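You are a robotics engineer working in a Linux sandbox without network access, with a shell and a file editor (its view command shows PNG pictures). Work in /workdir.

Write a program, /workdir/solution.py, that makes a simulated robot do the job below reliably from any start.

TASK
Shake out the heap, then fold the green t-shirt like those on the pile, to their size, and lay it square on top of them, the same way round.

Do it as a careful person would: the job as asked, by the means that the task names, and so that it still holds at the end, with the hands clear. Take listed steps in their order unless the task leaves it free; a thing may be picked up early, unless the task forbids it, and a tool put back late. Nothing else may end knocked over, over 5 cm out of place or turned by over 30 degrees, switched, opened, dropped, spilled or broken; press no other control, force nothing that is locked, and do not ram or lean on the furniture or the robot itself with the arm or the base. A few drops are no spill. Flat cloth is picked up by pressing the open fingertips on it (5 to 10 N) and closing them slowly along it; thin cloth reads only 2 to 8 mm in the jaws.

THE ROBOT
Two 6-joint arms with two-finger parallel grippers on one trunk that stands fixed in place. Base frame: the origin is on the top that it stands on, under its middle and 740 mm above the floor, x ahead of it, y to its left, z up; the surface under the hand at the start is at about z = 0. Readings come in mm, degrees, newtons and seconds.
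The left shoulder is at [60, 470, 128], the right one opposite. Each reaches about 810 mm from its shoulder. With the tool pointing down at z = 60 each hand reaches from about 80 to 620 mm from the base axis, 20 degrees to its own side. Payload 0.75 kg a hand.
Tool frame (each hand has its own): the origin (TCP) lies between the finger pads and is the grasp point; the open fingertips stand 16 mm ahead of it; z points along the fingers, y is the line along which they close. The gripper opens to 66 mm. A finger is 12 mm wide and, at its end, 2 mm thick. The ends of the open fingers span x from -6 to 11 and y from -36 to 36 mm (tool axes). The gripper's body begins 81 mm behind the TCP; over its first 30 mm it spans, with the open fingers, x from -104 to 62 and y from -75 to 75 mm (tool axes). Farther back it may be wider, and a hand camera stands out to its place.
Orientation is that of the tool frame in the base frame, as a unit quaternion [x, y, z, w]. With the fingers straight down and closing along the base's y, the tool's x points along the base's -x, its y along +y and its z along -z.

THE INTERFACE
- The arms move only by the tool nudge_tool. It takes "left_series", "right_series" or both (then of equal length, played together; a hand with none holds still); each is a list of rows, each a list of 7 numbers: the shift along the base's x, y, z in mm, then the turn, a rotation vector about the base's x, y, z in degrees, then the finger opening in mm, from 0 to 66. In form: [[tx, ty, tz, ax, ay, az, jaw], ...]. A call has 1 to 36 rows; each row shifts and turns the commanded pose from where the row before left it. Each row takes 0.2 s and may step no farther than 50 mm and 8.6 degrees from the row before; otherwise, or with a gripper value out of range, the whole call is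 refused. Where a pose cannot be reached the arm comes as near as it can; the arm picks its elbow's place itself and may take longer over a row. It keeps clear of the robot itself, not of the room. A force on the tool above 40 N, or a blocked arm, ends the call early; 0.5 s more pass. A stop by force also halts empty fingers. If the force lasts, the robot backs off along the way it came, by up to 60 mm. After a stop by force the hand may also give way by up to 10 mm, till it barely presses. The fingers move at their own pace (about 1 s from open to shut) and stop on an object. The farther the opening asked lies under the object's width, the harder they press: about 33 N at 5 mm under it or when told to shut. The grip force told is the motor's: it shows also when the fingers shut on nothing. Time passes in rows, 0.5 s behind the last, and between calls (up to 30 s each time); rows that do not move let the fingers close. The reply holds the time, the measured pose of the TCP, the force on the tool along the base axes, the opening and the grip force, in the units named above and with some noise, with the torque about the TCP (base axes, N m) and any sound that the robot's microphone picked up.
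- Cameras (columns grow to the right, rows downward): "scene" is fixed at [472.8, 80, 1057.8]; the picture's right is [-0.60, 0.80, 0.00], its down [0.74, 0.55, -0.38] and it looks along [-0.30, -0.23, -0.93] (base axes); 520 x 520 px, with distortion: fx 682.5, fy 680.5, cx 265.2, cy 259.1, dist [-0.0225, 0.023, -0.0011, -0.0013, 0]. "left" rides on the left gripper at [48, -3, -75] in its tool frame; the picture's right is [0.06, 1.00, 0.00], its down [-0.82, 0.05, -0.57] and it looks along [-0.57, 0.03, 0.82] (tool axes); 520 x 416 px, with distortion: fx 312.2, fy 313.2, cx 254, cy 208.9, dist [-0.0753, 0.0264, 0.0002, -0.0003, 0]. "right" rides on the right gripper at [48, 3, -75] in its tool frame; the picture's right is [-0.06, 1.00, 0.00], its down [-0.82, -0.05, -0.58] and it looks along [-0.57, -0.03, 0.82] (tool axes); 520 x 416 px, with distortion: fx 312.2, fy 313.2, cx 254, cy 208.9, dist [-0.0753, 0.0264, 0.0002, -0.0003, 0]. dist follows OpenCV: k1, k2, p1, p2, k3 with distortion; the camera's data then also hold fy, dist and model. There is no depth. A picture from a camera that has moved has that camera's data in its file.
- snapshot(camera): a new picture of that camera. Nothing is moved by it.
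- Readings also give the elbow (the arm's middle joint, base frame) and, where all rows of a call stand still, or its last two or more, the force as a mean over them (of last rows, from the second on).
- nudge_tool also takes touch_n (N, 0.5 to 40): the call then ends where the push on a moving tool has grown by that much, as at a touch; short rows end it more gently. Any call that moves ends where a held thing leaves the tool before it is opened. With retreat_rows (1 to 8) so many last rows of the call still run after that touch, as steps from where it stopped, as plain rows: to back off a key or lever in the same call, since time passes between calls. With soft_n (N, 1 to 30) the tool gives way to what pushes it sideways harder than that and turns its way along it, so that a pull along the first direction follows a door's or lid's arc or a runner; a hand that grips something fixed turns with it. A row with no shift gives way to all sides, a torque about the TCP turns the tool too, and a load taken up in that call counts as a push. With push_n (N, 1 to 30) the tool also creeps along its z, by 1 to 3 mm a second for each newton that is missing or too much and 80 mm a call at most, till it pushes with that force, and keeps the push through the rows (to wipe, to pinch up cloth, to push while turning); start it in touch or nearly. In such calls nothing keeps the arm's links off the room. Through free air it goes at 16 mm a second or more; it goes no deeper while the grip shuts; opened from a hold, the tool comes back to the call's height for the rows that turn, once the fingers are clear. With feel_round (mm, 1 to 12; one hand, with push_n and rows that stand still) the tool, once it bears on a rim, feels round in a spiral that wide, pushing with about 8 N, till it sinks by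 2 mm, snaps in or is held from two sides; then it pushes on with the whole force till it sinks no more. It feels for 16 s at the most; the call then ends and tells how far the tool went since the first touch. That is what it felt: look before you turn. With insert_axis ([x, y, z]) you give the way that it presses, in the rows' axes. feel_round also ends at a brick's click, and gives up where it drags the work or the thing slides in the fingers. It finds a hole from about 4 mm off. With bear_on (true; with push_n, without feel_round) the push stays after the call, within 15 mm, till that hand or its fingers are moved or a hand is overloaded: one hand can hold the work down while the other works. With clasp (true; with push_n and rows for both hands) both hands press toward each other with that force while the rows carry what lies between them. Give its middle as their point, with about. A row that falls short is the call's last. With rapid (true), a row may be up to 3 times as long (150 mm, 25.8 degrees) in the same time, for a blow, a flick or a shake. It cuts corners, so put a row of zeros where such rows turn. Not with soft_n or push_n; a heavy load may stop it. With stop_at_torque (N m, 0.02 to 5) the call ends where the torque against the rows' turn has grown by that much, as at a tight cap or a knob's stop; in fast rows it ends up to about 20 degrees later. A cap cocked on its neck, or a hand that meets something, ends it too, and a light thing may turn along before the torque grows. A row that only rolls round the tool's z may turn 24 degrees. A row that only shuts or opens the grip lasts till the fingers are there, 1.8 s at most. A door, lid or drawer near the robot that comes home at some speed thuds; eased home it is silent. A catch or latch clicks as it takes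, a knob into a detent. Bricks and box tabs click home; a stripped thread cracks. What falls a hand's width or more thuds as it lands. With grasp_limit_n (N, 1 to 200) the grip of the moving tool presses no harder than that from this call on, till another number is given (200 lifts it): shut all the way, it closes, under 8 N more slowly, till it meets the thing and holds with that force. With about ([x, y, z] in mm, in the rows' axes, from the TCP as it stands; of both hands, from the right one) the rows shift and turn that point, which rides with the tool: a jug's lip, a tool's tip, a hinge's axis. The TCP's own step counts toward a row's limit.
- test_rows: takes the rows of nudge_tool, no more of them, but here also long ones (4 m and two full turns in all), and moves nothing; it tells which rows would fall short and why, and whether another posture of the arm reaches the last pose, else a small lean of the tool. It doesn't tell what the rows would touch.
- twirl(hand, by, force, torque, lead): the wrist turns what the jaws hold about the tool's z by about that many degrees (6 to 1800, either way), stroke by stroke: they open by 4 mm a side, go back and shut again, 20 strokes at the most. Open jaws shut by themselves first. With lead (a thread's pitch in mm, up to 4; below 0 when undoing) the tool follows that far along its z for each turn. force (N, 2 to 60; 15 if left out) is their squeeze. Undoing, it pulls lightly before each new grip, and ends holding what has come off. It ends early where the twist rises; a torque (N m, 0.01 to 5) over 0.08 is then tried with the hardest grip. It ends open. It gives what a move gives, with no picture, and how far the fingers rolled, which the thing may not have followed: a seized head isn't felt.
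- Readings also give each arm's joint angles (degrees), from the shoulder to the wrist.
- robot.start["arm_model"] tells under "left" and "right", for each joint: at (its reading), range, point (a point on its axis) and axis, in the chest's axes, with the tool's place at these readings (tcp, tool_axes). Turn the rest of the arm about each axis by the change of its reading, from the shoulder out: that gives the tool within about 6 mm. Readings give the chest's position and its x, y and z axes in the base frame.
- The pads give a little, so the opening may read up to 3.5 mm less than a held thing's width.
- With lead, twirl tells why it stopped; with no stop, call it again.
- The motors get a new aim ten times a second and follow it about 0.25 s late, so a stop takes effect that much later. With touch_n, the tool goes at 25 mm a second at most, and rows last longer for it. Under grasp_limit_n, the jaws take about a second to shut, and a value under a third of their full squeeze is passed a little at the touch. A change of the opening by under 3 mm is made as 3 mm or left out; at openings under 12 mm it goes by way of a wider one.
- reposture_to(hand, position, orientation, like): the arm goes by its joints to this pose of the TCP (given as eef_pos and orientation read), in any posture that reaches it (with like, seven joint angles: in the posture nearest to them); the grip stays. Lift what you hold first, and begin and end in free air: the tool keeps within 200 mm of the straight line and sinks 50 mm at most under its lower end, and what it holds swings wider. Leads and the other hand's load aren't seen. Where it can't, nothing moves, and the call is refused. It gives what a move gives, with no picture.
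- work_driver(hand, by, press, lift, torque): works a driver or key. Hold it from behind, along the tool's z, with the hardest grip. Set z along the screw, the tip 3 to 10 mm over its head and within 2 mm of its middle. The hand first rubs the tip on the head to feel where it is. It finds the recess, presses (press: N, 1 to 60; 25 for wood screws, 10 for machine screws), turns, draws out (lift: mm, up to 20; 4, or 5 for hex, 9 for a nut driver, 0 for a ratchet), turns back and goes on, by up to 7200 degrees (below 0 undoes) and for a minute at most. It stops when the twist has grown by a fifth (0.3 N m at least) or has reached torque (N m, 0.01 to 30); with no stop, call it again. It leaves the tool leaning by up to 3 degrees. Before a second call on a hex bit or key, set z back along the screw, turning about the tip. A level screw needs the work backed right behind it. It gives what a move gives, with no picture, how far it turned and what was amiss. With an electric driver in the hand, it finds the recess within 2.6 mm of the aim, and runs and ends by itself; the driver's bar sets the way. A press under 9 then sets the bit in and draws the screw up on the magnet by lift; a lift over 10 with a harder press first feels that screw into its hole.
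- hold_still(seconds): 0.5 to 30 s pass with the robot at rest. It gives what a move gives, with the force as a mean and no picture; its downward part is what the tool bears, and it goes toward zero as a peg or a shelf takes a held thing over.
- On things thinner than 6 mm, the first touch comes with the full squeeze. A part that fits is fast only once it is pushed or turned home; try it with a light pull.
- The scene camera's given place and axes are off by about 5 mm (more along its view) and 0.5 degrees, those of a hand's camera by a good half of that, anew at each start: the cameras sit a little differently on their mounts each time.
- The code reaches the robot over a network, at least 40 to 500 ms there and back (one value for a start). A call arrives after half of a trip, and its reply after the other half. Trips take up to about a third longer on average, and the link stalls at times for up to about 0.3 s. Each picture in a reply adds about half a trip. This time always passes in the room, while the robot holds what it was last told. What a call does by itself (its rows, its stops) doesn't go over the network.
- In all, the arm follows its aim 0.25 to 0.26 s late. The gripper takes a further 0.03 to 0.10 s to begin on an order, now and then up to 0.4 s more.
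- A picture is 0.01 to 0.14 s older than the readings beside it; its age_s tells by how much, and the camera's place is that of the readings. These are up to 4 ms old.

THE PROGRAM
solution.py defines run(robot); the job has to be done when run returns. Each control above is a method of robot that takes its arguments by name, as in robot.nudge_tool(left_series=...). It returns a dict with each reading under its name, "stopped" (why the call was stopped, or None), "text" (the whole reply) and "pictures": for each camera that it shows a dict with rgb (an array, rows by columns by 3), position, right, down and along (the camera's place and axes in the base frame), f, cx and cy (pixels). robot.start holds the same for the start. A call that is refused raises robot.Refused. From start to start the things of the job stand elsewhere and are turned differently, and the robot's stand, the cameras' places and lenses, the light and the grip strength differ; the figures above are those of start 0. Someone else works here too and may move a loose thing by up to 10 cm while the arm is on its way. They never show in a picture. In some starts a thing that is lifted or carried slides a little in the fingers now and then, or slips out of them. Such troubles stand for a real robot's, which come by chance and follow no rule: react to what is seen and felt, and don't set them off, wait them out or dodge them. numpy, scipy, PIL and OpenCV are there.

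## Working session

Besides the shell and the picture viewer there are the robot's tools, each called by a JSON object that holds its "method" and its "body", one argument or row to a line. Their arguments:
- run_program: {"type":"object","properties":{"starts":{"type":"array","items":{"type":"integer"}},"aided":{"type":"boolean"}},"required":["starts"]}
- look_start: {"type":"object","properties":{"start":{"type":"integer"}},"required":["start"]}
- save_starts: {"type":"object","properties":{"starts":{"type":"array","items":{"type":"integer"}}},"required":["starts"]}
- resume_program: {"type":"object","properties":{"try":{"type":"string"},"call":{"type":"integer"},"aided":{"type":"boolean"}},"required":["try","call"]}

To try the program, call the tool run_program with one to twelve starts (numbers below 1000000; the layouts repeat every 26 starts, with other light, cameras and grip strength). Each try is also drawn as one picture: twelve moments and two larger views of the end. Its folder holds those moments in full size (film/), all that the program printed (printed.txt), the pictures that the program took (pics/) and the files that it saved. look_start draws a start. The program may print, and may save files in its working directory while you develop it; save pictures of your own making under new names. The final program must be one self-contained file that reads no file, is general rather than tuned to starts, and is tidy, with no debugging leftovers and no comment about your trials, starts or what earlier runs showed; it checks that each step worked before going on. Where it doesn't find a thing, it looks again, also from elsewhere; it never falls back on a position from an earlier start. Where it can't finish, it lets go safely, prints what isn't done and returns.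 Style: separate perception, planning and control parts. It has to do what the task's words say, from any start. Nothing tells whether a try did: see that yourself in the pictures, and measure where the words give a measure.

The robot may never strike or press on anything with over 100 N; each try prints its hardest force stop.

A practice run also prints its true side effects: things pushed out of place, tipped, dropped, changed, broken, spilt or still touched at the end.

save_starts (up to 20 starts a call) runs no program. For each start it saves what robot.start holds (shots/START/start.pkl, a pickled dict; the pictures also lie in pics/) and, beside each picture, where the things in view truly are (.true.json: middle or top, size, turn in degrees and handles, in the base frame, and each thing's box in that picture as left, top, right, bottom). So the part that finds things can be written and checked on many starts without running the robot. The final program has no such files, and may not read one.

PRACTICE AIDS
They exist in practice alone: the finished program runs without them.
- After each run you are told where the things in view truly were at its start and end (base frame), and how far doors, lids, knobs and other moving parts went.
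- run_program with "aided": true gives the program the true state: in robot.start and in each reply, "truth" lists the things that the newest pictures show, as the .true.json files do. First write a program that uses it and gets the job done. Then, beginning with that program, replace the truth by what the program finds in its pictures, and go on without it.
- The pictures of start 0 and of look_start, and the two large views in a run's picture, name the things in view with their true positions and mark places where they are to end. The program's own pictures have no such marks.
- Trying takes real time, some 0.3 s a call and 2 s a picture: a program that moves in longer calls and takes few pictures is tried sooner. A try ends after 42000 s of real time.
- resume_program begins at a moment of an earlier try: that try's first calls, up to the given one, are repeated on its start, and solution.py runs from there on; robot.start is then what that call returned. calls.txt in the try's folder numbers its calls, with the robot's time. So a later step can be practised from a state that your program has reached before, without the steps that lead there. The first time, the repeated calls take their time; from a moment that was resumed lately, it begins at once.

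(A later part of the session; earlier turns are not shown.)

View /workdir/view/b.png

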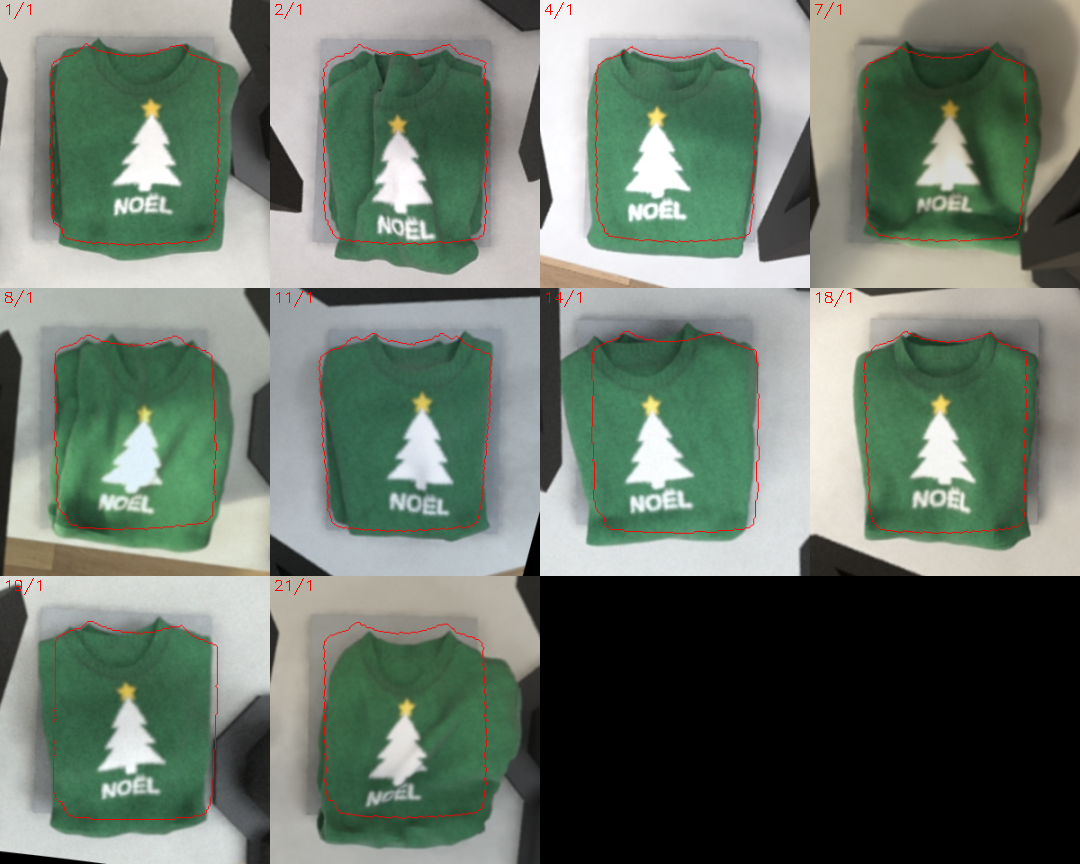

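```bash
cd /workdir && wc -l src/*.py && cat src/a_base.py src/e_task.py
```

```text
   98 src/a_base.py
  290 src/b_see.py
  304 src/c_plan.py
  162 src/c_ways.py
  184 src/d_move.py
  113 src/dev.py
  416 src/e_task.py
 1567 total
"""Shakes out a t-shirt, folds it like those on the pile and lays it on top of them.

Lengths are in mm and angles in degrees, in the robot's base frame.
"""
import copy
import itertools
import re
from contextlib import suppress
from dataclasses import dataclass, replace

import cv2
import numpy as np
from scipy.ndimage import map_coordinates
from scipy.optimize import least_squares
from scipy.spatial.transform import Rotation

HANDS = ("left", "right")
SIDE = {"left": 1, "right": -1}

# The flat shirt, from the star on its print: ahead to the collar's tips, aside to those, and out to a sleeve's tip.
COLLAR_AHEAD, COLLAR_ASIDE, SLEEVE_OUT = 82, 54, 232
HEM_WIDTH, BODY_WIDTH, DIAGONAL = 304, 310, 500
PILE_TOP = 50.0


class Setback(Exception):
    """A step did not work; the job goes on from a new look."""


class GiveUp(Exception):
    """The job cannot be finished."""


# ----------------------------------------------------------------------------- geometry

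def norm(v):
    return np.linalg.norm(v, axis=-1)


def unit(v):
    return np.asarray(v, float) / max(norm(v), 1e-9)


def direction(angle):
    return np.stack([np.cos(np.radians(angle)), np.sin(np.radians(angle))], -1)


def heading(v):
    return np.degrees(np.arctan2(v[1], v[0]))


def wrap(angle):
    return (angle + 180) % 360 - 180


def at(xy, z):
    """Points on the table's plan, given a height."""
    xy = np.asarray(xy, float)[..., :2]
    return np.concatenate([xy, np.broadcast_to(z, xy.shape[:-1])[..., None]], -1)


class Frame:
    """Plane coordinates: along an axis, and to the left of it."""

    def __init__(self, origin, angle):
        self.origin, self.angle = np.asarray(origin, float), float(angle)
        self.along, self.across = self.axes = direction(np.array([angle, angle + 90]))

    def world(self, local):
        return self.origin + np.asarray(local, float) @ self.axes

    def local(self, world):
        return (np.asarray(world, float) - self.origin) @ self.axes.T

    def moved(self, shift, turn=0.0):
        other = copy.copy(self)
        Frame.__init__(other, self.origin + shift, self.angle + turn)
        return other


class Box(Frame):
    """The smallest rectangle round some points; its axis is the one nearest to the given angle."""

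    def __init__(self, points, angle):
        found = cv2.minAreaRect(np.asarray(points, np.float32))[2]
        super().__init__((0, 0), angle + (found - angle + 45) % 90 - 45)
        local = self.local(points)
        self.origin, self.size = self.world((local.min(0) + local.max(0)) / 2), np.ptp(local, axis=0)

    def corners(self, margin=0):
        return self.world(np.array([(1, 1), (-1, 1), (-1, -1), (1, -1)]) * (self.size / 2 + margin))


    def grid(self, margin=0, count=7):
        """Points spread evenly over the rectangle."""
        steps = np.linspace(-1, 1, count)
        return self.world(np.array(list(itertools.product(steps, steps))) * (self.size / 2 + margin))


# ----------------------------------------------------------------------------- looking

def ring(centre, radius, height):
    return at(centre + np.vstack([share * radius * direction(np.arange(0, 360, 22.5)) for share in (1, 0.6)]), height)


@dataclass
class Sighting:
    """The top of the pile as one hand saw it from above."""

    hand: str
    pose: np.ndarray
    top: Cloth
    box: Box


class Eyes:
    """Finds the pile and the shirt, moving a hand's camera where the scene camera does not suffice."""

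    LOOKOUTS = [(300, 270), (300, -270), (130, 250), (130, -250), (300, 0)]

    def __init__(self, hands, planner):
        self.hands, self.planner = hands, planner
        self.offsets = {hand: [] for hand in HANDS}
        self.sighting = None

    def from_above(self, points):
        """Brings a hand's camera over these points; returns that hand."""
        views = {hand: self.planner.viewpoint(hand, points) for hand in HANDS}
        hand = min(views, key=lambda h: views[h][0])
        if views[hand][0] >= FORBIDDEN:
            raise Setback("no hand can look there")
        self.hands.rest(**{hand: views[hand][1]})
        return hand

    def likely_piles(self):
        """Places where the pile may be: where it was last, then wherever green cloth with a print shows."""
        def pictures():
            self.hands.rest()
            yield from map(self.hands.camera, ("scene",) + HANDS)
            for place in self.LOOKOUTS:
                yield self.hands.camera(self.from_above(ring(np.array(place), 130, PILE_TOP)))

        if self.planner.pile is not None:
            yield at(self.planner.pile.grid(30), PILE_TOP)
        for camera in pictures():
            view = TopView(camera, PILE_TOP)
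            for cloth in (Cloth(view, green) for green in regions(view.green, 8000)):
                if area(cloth.print) > 1800:
                    yield ring(cloth.centre, 130, PILE_TOP)

    def sight_pile(self, points):
        """The best of a few looks at the pile from above these points; None if it is not there."""
        best, fewest = None, 300
        for attempt in range(4):
            hand, middle = self.from_above(points), points.mean(0)[:2]
            view = TopView(self.hands.camera(hand), PILE_TOP - 12)
            found = [Cloth(view, green) for green in regions(view.green, 12000)]
            top = min((c for c in found if area(c.print) > 1800), key=lambda c: norm(c.centre - middle), default=None)
            if top is None:
                break
            points = ring(top.centre, 140, PILE_TOP)
            if top.star is not None:
                box = Box(top.outline, heading(top.upward()))
                faults = len(top.hidden) + 3 * max(0, norm(box.origin - middle) - 35)
                if faults < fewest and area(top.mask) > 0.75 * box.size.prod() and box.size.max() < 300:
                    best, fewest = Sighting(hand, self.hands.aim[hand], top, box), faults
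                points = at(box.grid(20 + 10 * attempt), PILE_TOP)
            if fewest < 20:
                break
        return best

    def find_pile(self):
        """The pile's box, placed where the nearer hand finds its print from close above."""
        for sighting in filter(None, map(self.sight_pile, self.likely_piles())):
            hand, place = HANDS[int(sighting.box.origin[1] < 0)], sighting.top.star
            for _ in range(3):
                self.hands.rest(**{hand: self.planner.hover(hand, at(place, PILE_TOP + 50))})
                view = TopView(self.hands.camera(hand), PILE_TOP)
                star = find_star(view, view.seen & (norm(MAP_POINTS - place) < 90))
                if star is not None and norm(star - place) < 20:
                    self.sighting = sighting
                    return sighting.box.moved(star - sighting.top.star)
                place = sighting.top.centre if star is None else star
        raise GiveUp("the pile was not found")

    def top_of_pile(self):
        """What lies on the pile now, seen from where the bare pile was last seen."""
        hand, box = self.sighting.hand, self.sighting.box
        self.hands.rest(**{hand: self.sighting.pose})
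        view = TopView(self.hands.camera(hand), PILE_TOP + 15)
        found = [Cloth(view, green) for green in regions(view.green, 12000)]
        if not found:
            raise Setback("the pile is not where it was seen")
        return min(found, key=lambda cloth: norm(cloth.centre - box.origin))

    def table_view(self, camera, height):
        """A top view with the pile blanked out."""
        view, corners = TopView(camera, height), self.planner.pile.corners(PILE_MARGIN)
        eye, level = camera.position[:2], camera.position[2]
        shadow = np.vstack([corners, eye + (corners - eye) * (level - height) / (level - PILE_TOP)])
        blank = region_of(cv2.convexHull(shadow.astype(np.float32))[:, 0])
        view.green &= ~blank
        view.seen &= ~blank
        return view

    def find_shirt(self, height):
        """The shirt as it lies on the table; None if it is not there."""
        self.hands.rest()
        view, pile = self.table_view(self.hands.camera("scene"), height), self.planner.pile
        for extra_looks, place in enumerate(self.LOOKOUTS[::-1] + [None]):
            found = regions(view.green, 9000)
            if found:
                shirt = Cloth(view, found[0])
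                hidden = shirt.hidden[(abs(pile.local(shirt.hidden)) > pile.size / 2 + 22).any(1)]
                if len(hidden) < 40 or extra_looks >= 3:
                    return shirt
                place = hidden[np.argmin(norm(hidden - hidden.mean(0)))]
            if place is None:
                return None
            with suppress(Setback):
                hand = self.from_above(ring(np.array(place), 110, height))
                camera = self.hands.camera(hand)
                register(camera, self.hands.pose(hand)[:3], view, place)
                view.fill_from(self.table_view(camera, height))

    def usual_offset(self, hand):
        """Where the scene camera has things, less where this hand has found them so far."""
        return np.median(self.offsets[hand][-3:], axis=0) if self.offsets[hand] else np.zeros(2)

    def offset(self, hand, view, focus):
        """Where the view has the cloth under this hand, less where the hand finds it."""
        offset, agreement = local_offset(self.hands.camera(hand), view, focus, self.usual_offset(hand))
        if agreement > AGREEMENT:
            self.offsets[hand].append(offset)
            return offset
        now = self.table_view(self.hands.camera("scene"), view.height)
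        if area(now.green & view.seen & ~grow(view.green, 8)) > 600:
            raise Setback("the cloth is not where it was seen")
        return self.usual_offset(hand)


# ----------------------------------------------------------------------------- the job

AGREEMENT = 0.55
PUSH_JAW, GLIDE = 50, 1
HEM_SPARE, SHOULDER_SPARE, TUCK_SPARE, HEM_DEEPER = -4, -3, 3, 8
ATTEMPTS = 4


def stages(ways, which):
    return {hand: way[which] for hand, way in ways.items()}


class Job:
    def __init__(self, robot):
        self.planner = Planner(robot.start)
        self.hands = Hands(robot, self.planner)
        self.eyes = Eyes(self.hands, self.planner)
        self.lifted = False     # whether the shirt has left the heap that it was found in
        self.pile_home = None   # where the pile belongs, while it is slid aside

    @property
    def pile_side(self):
        return int(np.sign(self.planner.pile.origin[1]))

    @property
    def pile_hand(self):
        return HANDS[self.pile_side < 0]

    def room(self, x):
        """How far the table is free toward the pile's side, at this distance ahead."""
        points = self.planner.pile.grid(count=25)
        return np.min(self.pile_side * points[:, 1] + np.maximum(abs(points[:, 0] - x) - 70, 0))

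    def cheapest(self, alternatives):
        lowest, best = FORBIDDEN, None
        for holds in alternatives:
            if sum(hold.price for hold in holds.values()) < lowest:
                cost, ways = self.planner.carry(holds)
                if cost < lowest:
                    lowest, best = cost, (ways, holds)
        if best is None:
            raise Setback("the shirt lies out of reach")
        return best

    def take(self, view, alternatives, anchored=False):
        """Pinches the cloth by the cheapest of some holds; returns the hands' poses from there on.

        The ways follow the cloth as the hands find it; anchored ones keep their planned ends.
        """
        ways, holds = self.cheapest(alternatives)
        self.hands.rest(**stages(ways, 0))
        self.hands.move({hand: shifted(way[1], -self.eyes.usual_offset(hand)) for hand, way in ways.items()})
        for hand, way in ways.items() if view else ():
            share = np.clip(np.linspace(1.5, -1.5, len(way)), 0, 1)[:, None] if anchored else 1
            way[:, :2] -= share * self.eyes.offset(hand, view, way[1, :2])
        self.hands.pinch(stages(ways, 2), holds)
        self.lifted = True
        for hand, way in ways.items():
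            way[:, 2] += 0.8 * np.clip(self.hands.pose(hand)[2] - way[2, 2] - 1, -10, 10)
        return stages(ways, slice(3, None))

    def put(self, ways, steered=()):
        """Carries the cloth to the end of the ways and lets go; the last poses may be steered in parts of given lengths."""
        marks = -2 - sum(steered) + np.cumsum([0, *steered])
        self.hands.carry(stages(ways, slice(marks[0])))
        self.hands.steer(ways, [slice(min(first, last - 1), last) for first, last in zip(marks, marks[1:])])
        self.hands.let_go({hand: way[-2:] + self.hands.aim[hand] - way[-3] for hand, way in ways.items()})

    def shake_and_put(self, ways, count, shakes):
        """Carries the cloth up, shakes it, and lays it down along so many last points of its track."""
        self.hands.carry(stages(ways, slice(-count - 2)), step=44)
        self.hands.shake(shakes)
        self.put(stages(ways, slice(-count - 2, None)))

    def hang(self, shirt, grips, goal, hang):
        self.shake_and_put(self.take(shirt.view, plan_hang(grips, goal, hang), anchored=True), len(hang.way), hang.shakes)

    # Shaking out

    def lanes(self, hand, grip):
        """Ways for one hand to lay the shirt out across the table, away from the pile."""
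        x, side = 260, self.pile_side
        return [plan_drag(hand, replace(grip, price=grip.price + (540 - start - end) / 2),
                          np.array([x, side * start]), np.array([x, -side * end]))
                for end in (410, 220, 150) for start in (min(130, self.room(x) - 50), 40)]

    def drag_out(self, view, grips):
        alternatives = [lane for grip in grips for hand in HANDS for lane in self.lanes(hand, grip)]
        alternatives.sort(key=lambda holds: sum(hold.price for hold in holds.values()))
        self.shake_and_put(self.take(view, alternatives, anchored=True), len(DRAG_WAY) - 1, 2)

    def drag_by_corner(self, shirt):
        """Lays the shirt out by a corner that sticks out, best one on the pile's side, where the last drag began."""
        def merit(tip):
            return norm(tip[0] - shirt.centre) + 60 * tip[1] + 0.3 * self.pile_side * tip[0][1]

        tips = sorted(shirt.tips() + [(point, 0) for point in shirt.diagonal()], key=merit, reverse=True)
        self.drag_out(shirt.view, [replace(tip_grip(shirt, tip[0]), price=merit(tips[0]) - merit(tip)) for tip in tips[:6]])

    def hang_by_diagonal(self, shirt):
        """Lays the shirt out from its two farthest corners, so that what lay underneath comes to lie on top."""
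        left, right = shirt.diagonal()
        bulk_ahead = Frame(right, heading(left - right)).local(shirt.centre)[1] < -60
        x = 420 if bulk_ahead else 140
        goal = Frame((x, self.pile_side * min(-40, self.room(x) - 275, self.room(280) - 240)), 0 if bulk_ahead else 180)
        self.hang(shirt, [tip_grip(shirt, tip) for tip in (left, right)], goal, line_hang(min(norm(left - right), DIAGONAL)))

    def hang_by_sleeves(self, shirt, tips, collar_ahead, higher):
        x = 275 if collar_ahead else 225
        goal = Frame((x, self.pile_side * np.clip(self.room(x) - 262, -120, -60)), 0 if collar_ahead else 180)
        self.hang(shirt, [tip_grip(shirt, tip) for tip in tips], goal, spread_hang(higher))

    def take_off_pile(self):
        box, bare = self.eyes.sighting.box, self.eyes.sighting.top.view
        top = self.eyes.top_of_pile()
        added = top.mask & top.view.green & bare.seen & ~grow(bare.green, 4)
        if area(added) < 1500:
            raise GiveUp("the shirt was not found")
        pile = self.planner.pile
        place = pile.world(np.clip(box.local(MAP_POINTS[added].mean(0)), -60, 60))
        self.drag_out(None, [Hold(at([place], PILE_TOP + 5), pile.angle, unit(pile.origin - place))])

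    def spread(self):
        """Shakes the shirt out until it lies face up; returns it with frames on its hem and its collar."""
        done = []
        for _ in range(14):
            shirt = self.eyes.find_shirt(4)
            try:
                if shirt is None:
                    done = []
                    self.take_off_pile()
                elif not self.lifted and len(done) < 3:
                    done.append("heap")
                    self.hang_by_sleeves(shirt, shirt.diagonal(), self.planner.pile.along[0] > 0, 0)
                elif (sleeves := shirt.sleeve_tips()) and (ends := shirt.ends()):
                    return shirt, *ends
                elif sleeves and done.count("sleeves") < 3:
                    done.append("sleeves")
                    collar_ahead = wrap(heading(sleeves[0] - sleeves[1]) - heading(shirt.upward())) > 0
                    self.hang_by_sleeves(shirt, sleeves, collar_ahead, 10 * (done.count("sleeves") - ("heap" not in done)))
                elif (norm(np.subtract(*shirt.diagonal())) > DIAGONAL - 45 or done == ["drag"] * 2) and done.count("diagonal") < 2:
                    done.append("diagonal")
                    self.hang_by_diagonal(shirt)
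                else:
                    done = ["drag"] * (1 + (done == ["drag"]))
                    self.drag_by_corner(shirt)
            except Setback:
                self.recover()
        raise GiveUp("the shirt could not be spread out")

    def recover(self):
        """Lays out on the table whatever a hand still holds, and gets the hands clear."""
        holding = sorted(filter(self.hands.holds, HANDS), key=lambda hand: hand == self.pile_hand)
        if holding and self.hands.aim[holding[0]][2] > PILE_TOP:
            hand = holding[0]
            with suppress(Setback):
                self.hands.get_clear([other for other in HANDS if other != hand])
                ways = self.cheapest(self.lanes(hand, Hold(at([(260, 100 * SIDE[hand])], 150), 0, None)))[0]
                self.hands.rest(**stages(ways, -len(DRAG_WAY) - 2))
                self.shake_and_put(stages(ways, slice(-len(DRAG_WAY) - 2, None)), len(DRAG_WAY) - 1, 2)
        self.hands.get_clear()

    # Folding

    def fold_first_side(self, shirt, hem, collar):
        """Folds one side under, and lays the shirt across the table with its collar to the right."""
        half = self.planner.pile.size[1] / 2
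        grips = [line_grip(shirt.end(hem, -half - HEM_SPARE, -1), hem.along, HEM_DEEPER),
                 line_grip(shirt.end(collar, -half - SHOULDER_SPARE, 1), -collar.along)]
        side = self.pile_side
        goal = Frame((255 - 20 * side - half, side * min(-95, self.room(260) - 240 + 12 * side)), 180)
        self.hang(shirt, grips, goal, line_hang(LINE_LENGTH - HEM_DEEPER))

    def folded_so_far(self, height, least, most, fill):
        """The shirt, if it lies straight across the table, face up and with a width between these."""
        shirt = self.eyes.find_shirt(height)
        if shirt is not None and shirt.star is not None and area(shirt.print) > 1800 and shirt.upward()[1] < -0.8:
            edge = shirt.long_edge(-90, -1)
            length, width = np.ptp(edge.local(shirt.outline), axis=0)
            if 385 < length < 465 and least < width < most and area(shirt.mask) > fill * length * width:
                return shirt, edge
        raise Setback("a side did not fold straight")

    def fold_second_side(self):
        shirt, edge = self.folded_so_far(6, 270, 365, 0.68)
        half = self.planner.pile.size[1] / 2
        corner = edge.local(shirt.extreme(unit(edge.across - 1.3 * edge.along)))[1]
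        collar = shirt.collar(edge.angle)
        centres = corner - HEM_WIDTH / 2, edge.local(collar.origin)[1] if collar else edge.local(shirt.star)[1] - 8
        grips = [line_grip(shirt.end(edge, 0.7 * centre + 0.3 * (half + spare) + half + spare + TUCK_SPARE, way), -way * edge.along)
                 for centre, spare, way in zip(centres, (HEM_SPARE, SHOULDER_SPARE), (-1, 1))]
        self.put(self.take(shirt.view, plan_tuck(grips, edge.across)), steered=(2,))

    # Stacking

    def touching_pile(self, plan):
        """The pile hand's poses for a plan that is meant to touch the pile; the hand goes to hover over its start."""
        hand, pile, self.planner.pile = self.pile_hand, self.planner.pile, None
        try:
            way = self.cheapest(plan)[0][hand]
        finally:
            self.planner.pile = pile
        self.hands.rest(**{hand: way[0]})
        self.hands.move({hand: way[1]})
        return way[2:]

    def push_pile(self, distance, turn):
        hand, pile = self.pile_hand, self.planner.pile
        way = self.touching_pile(plan_push(hand, pile, distance, turn))
        self.hands.touch({hand: way[0]}, {hand: PUSH_JAW})
        self.pile_home = self.pile_home or pile
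        self.hands.move({hand: way[:-2] + self.hands.aim[hand] - way[0]}, step=7, push_n=GLIDE)
        self.planner.pile = slid(pile, distance, turn)
        self.hands.ease([hand])
        self.hands.move({hand: np.vstack([way[-2:], shifted(way[-1], (0, 0, 50))])})

    def push_needed(self, fold):
        """How the pile has to slide and turn for the hand from the other side to reach over it."""
        pile = self.planner.pile
        way = -self.pile_side * np.sign(pile.across[1])
        most = np.clip(way * wrap(pile.angle - 180 * (pile.along[0] < 0)) + 14, 0, 28)
        try:
            for distance in [0, *range(30, 166, 15)]:
                turn = -way * min(0.3 * distance, most)
                self.planner.pile = slid(pile, way * max(distance - 22, 0), turn)
                with suppress(Setback):
                    self.cheapest(plan_stacking(*fold, self.planner.pile))
                    return way * distance, turn
        finally:
            self.planner.pile = pile
        raise Setback("the pile is out of reach")

    def stack(self):
        for _ in range(4):
            self.planner.pile = pile = self.eyes.find_pile()
            strip = self.folded_so_far(10, pile.size[1] - 25, pile.size[1] + 40, 0.82)[0]
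            fold = cross_fold(strip, pile)
            distance, turn = self.push_needed(fold)
            if not distance:
                return self.put(self.take(strip.view, plan_stacking(*fold, pile), anchored=True), steered=(1, 1, 1, 1, 3, 1))
            self.push_pile(distance, turn)
        raise GiveUp("the pile could not be brought within reach")

    def square_up(self):
        self.eyes.top_of_pile()

    def restore_pile(self):
        if self.pile_home is not None:
            pile = self.planner.pile
            self.push_pile(pile.local(self.pile_home.origin)[1], wrap(self.pile_home.angle - pile.angle))

    def do(self):
        self.hands.get_clear()
        self.planner.pile = self.eyes.find_pile()
        for _ in range(ATTEMPTS):
            try:
                self.fold_first_side(*self.spread())
                self.fold_second_side()
                self.stack()
                return self.square_up()
            except Setback as setback:
                print("Starting over:", setback)
                self.recover()
        raise GiveUp("the shirt does not lie neatly folded on the pile")


def run(robot):
    job = Job(robot)
    for step in (job.do, job.hands.get_clear, job.restore_pile, job.hands.get_clear, job.hands.rest):
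        try:
            step()
        except (GiveUp, Setback, robot.Refused) as reason:
            print("Not done:", reason)
```

```bash
cd /workdir && cat src/b_see.py src/d_move.py
```

```text
# ----------------------------------------------------------------------------- perception

CELL = 2.0
MAP_CORNER = np.array([-160.0, -560.0])
MAP_POINTS = MAP_CORNER + CELL * np.stack(np.meshgrid(np.arange(400), np.arange(560)), -1)


def disc(radius):
    size = 2 * int(round(radius / CELL)) + 1
    return cv2.getStructuringElement(cv2.MORPH_ELLIPSE, (size, size))


def grow(mask, radius):
    """Widens a map region, or shrinks it for a negative radius."""
    operation = cv2.dilate if radius > 0 else cv2.erode
    return operation(mask.astype(np.uint8), disc(abs(radius))) > 0


def area(mask):
    return mask.sum() * CELL ** 2


def regions(mask, least):
    """The connected parts of a map region that have at least this area, largest first."""
    _, labels, stats, _ = cv2.connectedComponentsWithStats(mask.astype(np.uint8))
    sizes = stats[1:, cv2.CC_STAT_AREA] * CELL ** 2
    return [labels == i + 1 for i in np.argsort(-sizes) if sizes[i] >= least]


def outline_of(mask):
    contours, _ = cv2.findContours(mask.astype(np.uint8), cv2.RETR_EXTERNAL, cv2.CHAIN_APPROX_NONE)
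    return MAP_CORNER + CELL * max(contours, key=cv2.contourArea)[:, 0]


def region_of(polygon):
    mask = np.zeros(MAP_POINTS.shape[:2], np.uint8)
    cv2.fillPoly(mask, [np.round((polygon - MAP_CORNER) / CELL).astype(np.int32)], 1)
    return mask > 0


def sample(layer, points):
    cells = (np.asarray(points, float).reshape(-1, 2) - MAP_CORNER) / CELL
    return map_coordinates(layer.astype(np.float32, copy=False), cells.T[::-1], order=1, mode="nearest")


def is_green(rgb):
    r, g, b = np.moveaxis(rgb.astype(np.float32), -1, 0)
    rest = (r + b) / 2
    return ((g - rest) > 0.11 * (g + rest + 15)) & (g > r)


def yellowness(rgb):
    r, g, b = np.moveaxis(rgb.astype(np.float32), -1, 0)
    return (np.minimum(r, g) - b) / (r + g + b + 30)


def behind_fingers(u, v):
    """Whether the open fingers hide these normalised points of a hand camera's picture."""
    return (v > -0.29 + 0.28 * (abs(u) - 0.3)) & (abs(u) > 0.26 + 0.26 * (v + 0.25))


class Camera:
    """A picture and where it was taken from."""

    def __init__(self, picture, on_hand):
        self.rgb, self.on_hand = np.asarray(picture["rgb"]), on_hand
        self.position = np.array(picture["position"], float)
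        self.axes = np.array([picture[k] for k in ("right", "down", "along")], float)
        self.focal = np.array([picture["f"], picture.get("fy", picture["f"])], float)
        self.centre = np.array([picture["cx"], picture["cy"]], float)
        self.distortion = np.array(picture.get("dist", [0] * 5), float)

    def top_view(self, height):
        """The picture laid on the map at this height, and which cells it shows."""
        local = (at(MAP_POINTS, height) - self.position) @ self.axes.T
        depth = np.maximum(local[..., 2], 1e-3)
        u, v = np.clip(local[..., 0] / depth, -2, 2), np.clip(local[..., 1] / depth, -2, 2)
        k1, k2, p1, p2, k3 = self.distortion
        r2 = u * u + v * v
        gain = 1 + r2 * (k1 + r2 * (k2 + r2 * k3))
        bent = np.stack([u * gain + 2 * p1 * u * v + p2 * (r2 + 2 * u * u),
                         v * gain + 2 * p2 * u * v + p1 * (r2 + 2 * v * v)], -1)
        pixels = (self.centre + self.focal * bent).astype(np.float32)
        shown = ((pixels > 1) & (pixels < np.array(self.rgb.shape[1::-1]) - 2)).all(-1) & (r2 < 2)
        if self.on_hand:
            shown &= ~behind_fingers(u, v) & (norm(MAP_POINTS - self.position[:2]) < 2 * (self.position[2] - height))
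        return cv2.remap(self.rgb, pixels, None, cv2.INTER_LINEAR), shown

    def cloth_edge_rays(self):
        """Directions to points on the edges of green cloth."""
        green = is_green(cv2.GaussianBlur(self.rgb, (0, 0), 1.2)).astype(np.uint8)
        green = cv2.morphologyEx(cv2.morphologyEx(green, cv2.MORPH_OPEN, np.ones((3, 3))), cv2.MORPH_CLOSE, np.ones((9, 9)))
        contours, _ = cv2.findContours(green, cv2.RETR_LIST, cv2.CHAIN_APPROX_NONE)
        pixels = np.vstack([np.zeros((1, 2))] + [c[::3, 0] for c in contours if cv2.contourArea(c) > 1500])
        matrix = np.array([[self.focal[0], 0, self.centre[0]], [0, self.focal[1], self.centre[1]], [0, 0, 1]])
        flat = cv2.undistortPoints(pixels[:, None], matrix, self.distortion)[:, 0]
        inside = ((pixels > 5) & (pixels < np.array(self.rgb.shape[1::-1]) - 6)).all(-1)
        return at(flat[inside & ~behind_fingers(1.08 * flat[:, 0], flat[:, 1] + 0.02)], 1.0) @ self.axes


class TopView:
    """What pictures show of one level, on the map."""

    def __init__(self, camera, height=2.0):
        self.height = height
        self.rgb, shown = camera.top_view(height)
        self.green = grow(grow(is_green(self.rgb) & shown, -2), 2)
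        light = self.rgb.mean(-1)
        bare = shown & ~self.green
        self.table_light = np.percentile(light[bare], 60) if bare.any() else 255.0
        self.seen = shown & ~grow(grow(bare & (light < 0.42 * self.table_light), -4), 6)

    def fill_from(self, other):
        new = other.seen & ~grow(self.seen, -6)
        self.rgb[new], self.green[new] = other.rgb[new], other.green[new]
        self.seen |= new

    def edge_distance(self):
        """Distance to the edge of the green, negative inside."""
        inside = self.green.astype(np.uint8)
        distance = cv2.distanceTransform(1 - inside, cv2.DIST_L2, 5) - cv2.distanceTransform(inside, cv2.DIST_L2, 5)
        return cv2.GaussianBlur(np.clip(distance, -500, 500) * CELL, (0, 0), 1)


def find_star(view, within):
    """The middle of the print's yellow star, if it shows in this region."""
    yellow = cv2.GaussianBlur(yellowness(view.rgb), (0, 0), 1.5) * within
    return MAP_POINTS[regions(yellow > 0.7 * yellow.max(), 0)[0]].mean(0) if yellow.max() > 0.1 else None


class Cloth:
    """One green thing in a top view: its region, outline and print."""

    def __init__(self, view, green):
        self.view = view
        closed = region_of(outline_of(grow(grow(green, 34), -34)))
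        self.print = np.zeros_like(green)
        light = view.rgb.mean(-1)
        for gap in regions(closed & ~green & view.seen, 500):
            rim = grow(gap, 4) & ~gap
            if green[rim].mean() > 0.68 and np.percentile(light[gap], 60) > 0.9 * view.table_light:
                self.print |= gap
        self.star = find_star(view, grow(closed, -6))
        self.outline = outline_of(green | grow(self.print, 2))
        self.mask = region_of(self.outline)
        self.centre = MAP_POINTS[self.mask].mean(0)
        self.hidden = MAP_POINTS[grow(self.mask, 8) & ~self.mask & ~view.seen]

    def extreme(self, towards, near=None, within=np.inf):
        """The point of the outline that lies farthest in a direction, if need be near a place."""
        points = self.outline
        if near is not None:
            distance = norm(points - near)
            points = points[distance <= max(within, distance.min() + 10)]
        reach = points @ towards
        return points[reach > reach.max() - 1.5].mean(0)

    def collar(self, angle):
        """A frame between the tips of the collar, if they show about this way from the print's star."""
        frame = Frame(self.star, angle)
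        for _ in range(2):
            left, right = (self.extreme(frame.along, frame.world((COLLAR_AHEAD, side * COLLAR_ASIDE)), 38) for side in (1, -1))
            middle = (left + right) / 2
            frame = Frame(self.star, heading(unit(middle - self.star) + direction(heading(left - right) - 90)))
        return Frame(middle, angle) if 85 < norm(left - right) < 128 and 52 < norm(middle - self.star) < 100 else None

    def end(self, frame, across, way):
        """Where a line beside the frame's axis leaves the cloth, ahead or behind."""
        local = frame.local(self.outline)
        miss = abs(local[:, 1] - across)
        return frame.world((way * (way * local[miss < miss.min() + 3, 0]).max(), across))

    def long_edge(self, angle, side):
        """A frame on the line that touches this side of the cloth near both of its ends."""
        for _ in range(2):
            frame = Frame(self.centre, angle)
            along, across = frame.local(self.outline).T
            ends = [self.outline[np.argmax(np.where(zone, side * across, -np.inf))]
                    for zone in (along < along.min() + 110, along > along.max() - 130)]
            angle = heading(ends[1] - ends[0])
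        return Frame(np.mean(ends, 0), angle)

    def inward(self, point, radius=36):
        """The direction from a point of the outline into the cloth."""
        nearby = MAP_POINTS[self.mask]
        return unit(nearby[norm(nearby - point) < radius].mean(0) - point)

    def tips(self):
        """The corners of the outline and how sharp they are (0 to 1)."""
        kernel = disc(22).astype(np.float32)
        cover = sample(cv2.filter2D(self.mask.astype(np.float32), -1, kernel / kernel.sum()), self.outline)
        found = []
        for i in np.argsort(cover):
            if cover[i] < 0.47 and all(norm(self.outline[i] - p) > 30 for p, _ in found):
                found.append((self.outline[i], min(1.0, (0.53 - cover[i]) / 0.25)))
        return found

    def diagonal(self):
        """The two sharp corners that lie farthest apart, the left one first."""
        tips = self.tips() + [(self.extreme(towards), 0) for towards in direction(np.array([90, -90]))]
        pair = max(itertools.combinations(tips, 2), key=lambda p: norm(p[0][0] - p[1][0]) + 40 * (p[0][1] + p[1][1]))
        return sorted((point for point, _ in pair), key=lambda point: -point[1])

    def upward(self):
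        """The direction in which the print's tree points to its star."""
        printed = MAP_POINTS[grow(self.mask, -4) & ~self.view.green & (norm(MAP_POINTS - self.star) < 40)]
        return unit((self.star - printed).sum(0))

    def sleeve_tips(self):
        """Two corners that lie like the sleeves' tips on both sides of the star, the left one first; or None."""
        if self.star is None:
            return None
        tips = [point for point, _ in self.tips() if -60 < norm(point - self.star) - SLEEVE_OUT < 35]
        pairs = [(a, b) for a, b in itertools.combinations(tips, 2)
                 if unit(a - self.star) @ unit(b - self.star) < -0.8 and abs(unit(a - b) @ self.upward()) < 0.5]
        pair = max(pairs, key=lambda p: norm(p[0] - p[1]), default=None)
        return pair and sorted(pair, key=lambda point: -point[1])

    def ends(self):
        """Frames on the middle of the hem and of the collar, if both lie open between the spread sleeves; or None."""
        across = np.subtract(*self.sleeve_tips())
        frame = Frame(self.star, heading(self.upward() - unit(across) * (unit(across) @ self.upward())))
        left, right = (self.extreme(unit(side * frame.across - 1.3 * frame.along)) for side in (1, -1))
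        hem, collar = Frame((left + right) / 2, heading(left - right) - 90), self.collar(frame.angle)
        hem_open = abs(norm(left - right) - HEM_WIDTH) < 35 and abs(frame.local(hem.origin)[1]) < 70
        shoulders = [frame.local(self.end(frame, aside, 1))[0] for aside in (95, -95)]
        return (hem, collar) if collar and hem_open and min(shoulders) > 26 else None


def local_offset(camera, view, focus, expected):
    """Where the view has the cloth's edges near the focus less where a hand camera has them, and how many agree."""
    rays = camera.cloth_edge_rays()
    rays = rays[rays[:, 2] < -0.5 * norm(rays)]
    points = (camera.position + rays * ((view.height - camera.position[2]) / rays[:, 2:]))[:, :2] + expected
    points = points[sample(grow(view.seen, -4), points) > 0.5]
    distance = norm(points - focus)
    if np.count_nonzero(distance < 90) < 8:
        return expected, 0.0
    weight = np.exp(-((distance - distance.min()) / max(32, 1.2 * distance.min())) ** 2)
    weight /= weight.sum()
    shifts = np.array(list(itertools.product(np.arange(-39, 40, 1.5), repeat=2)))
    errors = abs(sample(view.edge_distance(), points + shifts[:, None]).reshape(len(shifts), -1))
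    best = np.argmin(np.log1p((errors / 2.5) ** 2) @ weight + (norm(shifts) / 26) ** 2)
    return expected + shifts[best], (errors[best] < 5) @ weight


def register(camera, tip, view, focus):
    """Corrects a hand camera's pose so that the cloth's edges in its picture match the view.

    Returns where the fingertips are on the map less where they are read, and the share of the
    edges near the focus that agree.
    """
    rays = camera.cloth_edge_rays()
    rays = rays[rays[:, 2] < -0.45 * norm(rays)]
    distance, seen = view.edge_distance(), grow(view.seen, -8)

    def pose(change):
        turn = Rotation.from_rotvec(change[3:], degrees=True).as_matrix()
        return tip + change[:3] + turn @ (camera.position - tip), turn

    def ground(change, rays):
        position, turn = pose(change)
        turned = rays @ turn.T
        return (position + turned * ((view.height - position[2]) / turned[:, 2:]))[:, :2]

    points = ground(np.zeros(6), rays)
    scope = max(170.0, camera.position[2])
    usable = (norm(points - focus) < scope) & (sample(seen, points) > 0.5)
    rays, points = rays[usable], points[usable]
    if len(rays) < 12:
        return None, 0.0
    weight = np.exp(-norm(points - focus) / (0.4 * scope)) + 0.05
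    weight *= 60 / weight.sum()
    spread = np.array([14, 14, 5, 3.5, 3.5, 3.5])

    def misfit(change):
        error = sample(distance, ground(change, rays)) / 2.5
        return np.r_[np.sign(error) * np.sqrt(weight * np.log1p(error ** 2)), change / spread]

    shifts = np.array(list(itertools.product(range(-36, 37, 4), repeat=2)), float)
    errors = sample(distance, points + shifts[:, None]).reshape(len(shifts), -1)
    coarse = np.minimum(abs(errors), 14) @ weight + 0.04 * norm(shifts) ** 2
    starts = [np.zeros(6), np.r_[shifts[np.argmin(coarse)], 0, 0, 0, 0]]
    best = min((least_squares(misfit, s + 0.01, x_scale=spread, diff_step=None, max_nfev=40) for s in starts),
               key=lambda result: result.cost).x
    agreement = (abs(sample(distance, ground(best, rays))) < 6) @ weight / weight.sum()
    camera.position, turn = pose(best)
    camera.axes = camera.axes @ turn.T
    return best[:3], agreement


# ----------------------------------------------------------------------------- control

OPEN, EMPTY, PRESS, RELEASE = 66.0, 1.0, 7.0, 12.0


class Hands:
    """Moves the hands and keeps track of what they were last told."""

    def __init__(self, robot, planner):
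        self.robot, self.planner, self.reading = robot, planner, robot.start
        self.aim = {hand: self.pose(hand) for hand in HANDS}
        self.jaw = {hand: OPEN for hand in HANDS}

    def pose(self, hand):
        axes = Rotation.from_quat([self.reading[hand + "_orientation"]]).as_matrix()
        return poses_of(self.reading[hand + "_eef_pos"] + TIP * axes[:, :, 2], axes)[0]

    def holds(self, hand):
        return self.jaw[hand] == 0 and self.reading[hand + "_grip_width"] > EMPTY

    def camera(self, name):
        return Camera(self.robot.snapshot(camera=name)["pictures"][name], name in HANDS)

    def play(self, poses, **options):
        """Sends one row for each pose; returns the poses that are left if one of them was out of reach."""
        for first in range(0, max(map(len, poses.values())), 36):
            series = {}
            for hand in poses:
                part = np.vstack([self.aim[hand], poses[hand][first:first + 36]])
                axes = axes_of(part)
                turns = Rotation.from_matrix(axes[1:] @ np.swapaxes(axes[:-1], 1, 2)).as_rotvec(degrees=True)
                shifts = np.diff(part[:, :3] - TIP * axes[:, :, 2], axis=0)
                series[hand + "_series"] = np.c_[shifts, turns, np.full(len(shifts), self.jaw[hand])].tolist()
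                self.aim[hand] = part[-1]
            self.reading = self.robot.nudge_tool(**series, **options)
            short = re.search(r"out of reach\D*(\d+)", self.reading["text"])
            if self.reading["stopped"] or short:
                self.aim.update({hand: self.pose(hand) for hand in poses})
            if self.reading["stopped"]:
                raise Setback(self.reading["stopped"])
            if short:
                return {hand: way[first + int(short[1]):] for hand, way in poses.items()}
        return {}

    def move(self, waypoints, step=44.0, **options):
        """Goes through the waypoints together, by this many mm a row at most."""
        for _ in range(8):
            ways = {hand: np.vstack([self.aim[hand], way]) for hand, way in waypoints.items()}
            lengths = []
            for way in ways.values():
                way[:, 3] = np.unwrap(way[:, 3], period=360)
                axes = Rotation.from_matrix(axes_of(way))
                turns = np.degrees((axes[1:] * axes[:-1].inv()).magnitude())
                lengths += [norm(np.diff(way[:, :3], axis=0)) / step, turns / 7.5]
            clock = np.r_[0, np.cumsum(np.max(lengths, axis=0) + 1e-6)]
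            ticks = np.linspace(0, clock[-1], int(clock[-1]) + 2)[1:]
            waypoints = self.play({hand: np.transpose([np.interp(ticks, clock, column) for column in way.T])
                                   for hand, way in ways.items()}, **options)
            if not any(map(len, waypoints.values())):
                return
        raise Setback("a pose was out of reach")

    def settle(self, goals):
        """Makes up for what the soft joints leave the fingertips short of their goals."""
        errors = {hand: goal[:2] - self.pose(hand)[:2] for hand, goal in goals.items()}
        if max(map(norm, errors.values())) > 3:
            self.move({hand: shifted(self.aim[hand], np.clip(error, -12, 12)) for hand, error in errors.items()})

    def unwind(self, hand):
        """Takes a hand to its resting place by its joints, if its arm is not in the posture that is planned with."""
        rest = self.planner.rest(hand)
        joints = np.insert(self.planner.arms[hand].solve([self.pose(hand), rest])[0], 2, 0, axis=1)
        joints[:, ::2] *= -SIDE[hand]  # the left arm reads as the mirror image of the right one
        planned, resting = joints
        if abs(planned - self.reading[hand + "_joint angles"]).max() > 90:
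            self.get_clear([hand])
            axes = axes_of(rest)[0]
            self.reading = self.robot.reposture_to(hand=hand, position=list(rest[:3] - TIP * axes[:, 2]),
                                                   orientation=list(Rotation.from_matrix(axes).as_quat()), like=list(resting))
            self.aim[hand] = self.pose(hand) if self.reading["stopped"] else rest

    def travel(self, goals):
        """Takes the hands to these poses, one after the other if need be."""
        for hand in goals:
            self.unwind(hand)
        goals = {h: goal for h, goal in goals.items() if norm(goal[:3] - self.aim[h][:3]) > 1
                 or norm(wrap(goal[3:] - self.aim[h][3:])) > 1}
        self.jaw.update({hand: OPEN for hand in goals if not self.holds(hand)})
        while goals:
            choices = [goals] + [{hand: goal} for hand, goal in goals.items() if len(goals) > 1]
            route = next(filter(None, (self.planner.route(self.aim, choice) for choice in choices)), None)
            if route is None:
                raise Setback("there is no free way for the hands")
            self.move(route)
            goals = {hand: goal for hand, goal in goals.items() if hand not in route}

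    def rest(self, **others):
        """Takes the hands out of the scene camera's view, but for those that are given another pose."""
        self.travel({hand: others.get(hand, self.planner.rest(hand)) for hand in HANDS})

    def work_jaws(self, jaws, rows=1, **options):
        self.jaw.update(jaws)
        self.play({hand: np.tile(self.aim[hand], (rows, 1)) for hand in jaws}, **options)

    def press(self, jaws):
        """Lets the open fingertips sink until they bear on the cloth."""
        for _ in range(4):
            before = {hand: self.pose(hand)[2] for hand in jaws}
            self.work_jaws(jaws, rows=2, push_n=PRESS)
            if all(self.reading[h + "_ft_force"][2] > PRESS or before[h] - self.pose(h)[2] < 1 for h in jaws):
                return

    def touch(self, poses, jaws):
        """Sets the open fingertips down at these poses and presses them on."""
        goals = {hand: shifted(pose, (0, 0, 3) - 7 * axes_of(pose)[0, :, 2]) for hand, pose in poses.items()}
        self.jaw.update(jaws)
        self.move({hand: [shifted(goal, (0, 0, 25)), goal] for hand, goal in goals.items()}, step=14)
        self.settle(goals)
        self.press(jaws)

    def ease(self, hands):
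        """Takes note of how far pressing has moved the fingertips."""
        for hand in hands:
            pointing = axes_of(self.aim[hand])[0, :, 2]
            self.aim[hand] = shifted(self.aim[hand], pointing * ((self.pose(hand) - self.aim[hand])[:3] @ pointing))

    def pinch(self, poses, holds):
        """Shuts the fingertips on the cloth, and again a little farther on where they caught too little."""
        waiting = list(poses)
        for attempt in range(4):
            jaws = {hand: holds[hand].jaw for hand in waiting}
            if attempt:
                self.work_jaws(jaws)
            self.touch({hand: shifted(poses[hand], 6 * attempt * holds[hand].inward) for hand in waiting}, jaws)
            self.work_jaws(dict.fromkeys(waiting, 0), push_n=PRESS)
            self.ease(waiting)
            waiting = [hand for hand in waiting if not self.holds(hand)
                       or attempt < 2 and self.reading[hand + "_grip_width"] < holds[hand].thinnest]
            if not waiting:
                return
        raise Setback("the fingers did not get the cloth")

    def check_grips(self, hands):
        if not all(map(self.holds, hands)):
            raise Setback("the cloth slipped out of the fingers")

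    def carry(self, waypoints, step=30.0):
        self.check_grips(waypoints)
        self.move(waypoints, step)
        self.check_grips(waypoints)

    def steer(self, waypoints, parts):
        """Carries the cloth in parts, making up in each for what the soft joints left the hands short before."""
        for part in parts:
            lags = {hand: np.clip(self.aim[hand][:3] - self.pose(hand)[:3], -30, 30) for hand in waypoints}
            self.carry({hand: shifted(way[part], lags[hand]) for hand, way in waypoints.items()})

    def shake(self, times):
        stroke = np.array([-1, -1, 0, 0] * times)[:, None] * (0, 0, SHAKE_DEPTH, 0, 0, 0)
        self.play({hand: self.aim[hand] + stroke for hand in filter(self.holds, HANDS)}, rapid=True)

    def let_go(self, retreats):
        self.work_jaws({hand: self.reading[hand + "_grip_width"] + RELEASE for hand in retreats})
        self.move(retreats, step=20)

    def get_clear(self, hands=HANDS):
        """Sets down whatever is still held, opens the fingers and raises them off the cloth."""
        for hand in filter(self.holds, hands):
            low = np.tile(self.aim[hand], (12, 1))
            low[:, 2] = np.linspace(low[0, 2], min(low[0, 2], 40), len(low))
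            slack = self.planner.slack(hand, low)[0]
            with suppress(Setback):
                self.move({hand: low[np.logical_and.accumulate(slack >= min(slack[0], 0))]})
        for hand in hands:
            if self.jaw[hand] == 0:
                with suppress(Setback):
                    self.work_jaws({hand: 30})
            if self.aim[hand][2] < APPROACH:
                homeward = unit(self.planner.arms[hand].shoulder[:2] - self.aim[hand][:2])
                raised = [shifted(self.aim[hand], at(back * homeward, APPROACH - self.aim[hand][2])) for back in (0, 25, -25, 50, -50)]
                with suppress(Setback):
                    self.move({hand: max(raised, key=lambda pose: min(self.planner.slack(hand, pose)[0][0], 20))})
```

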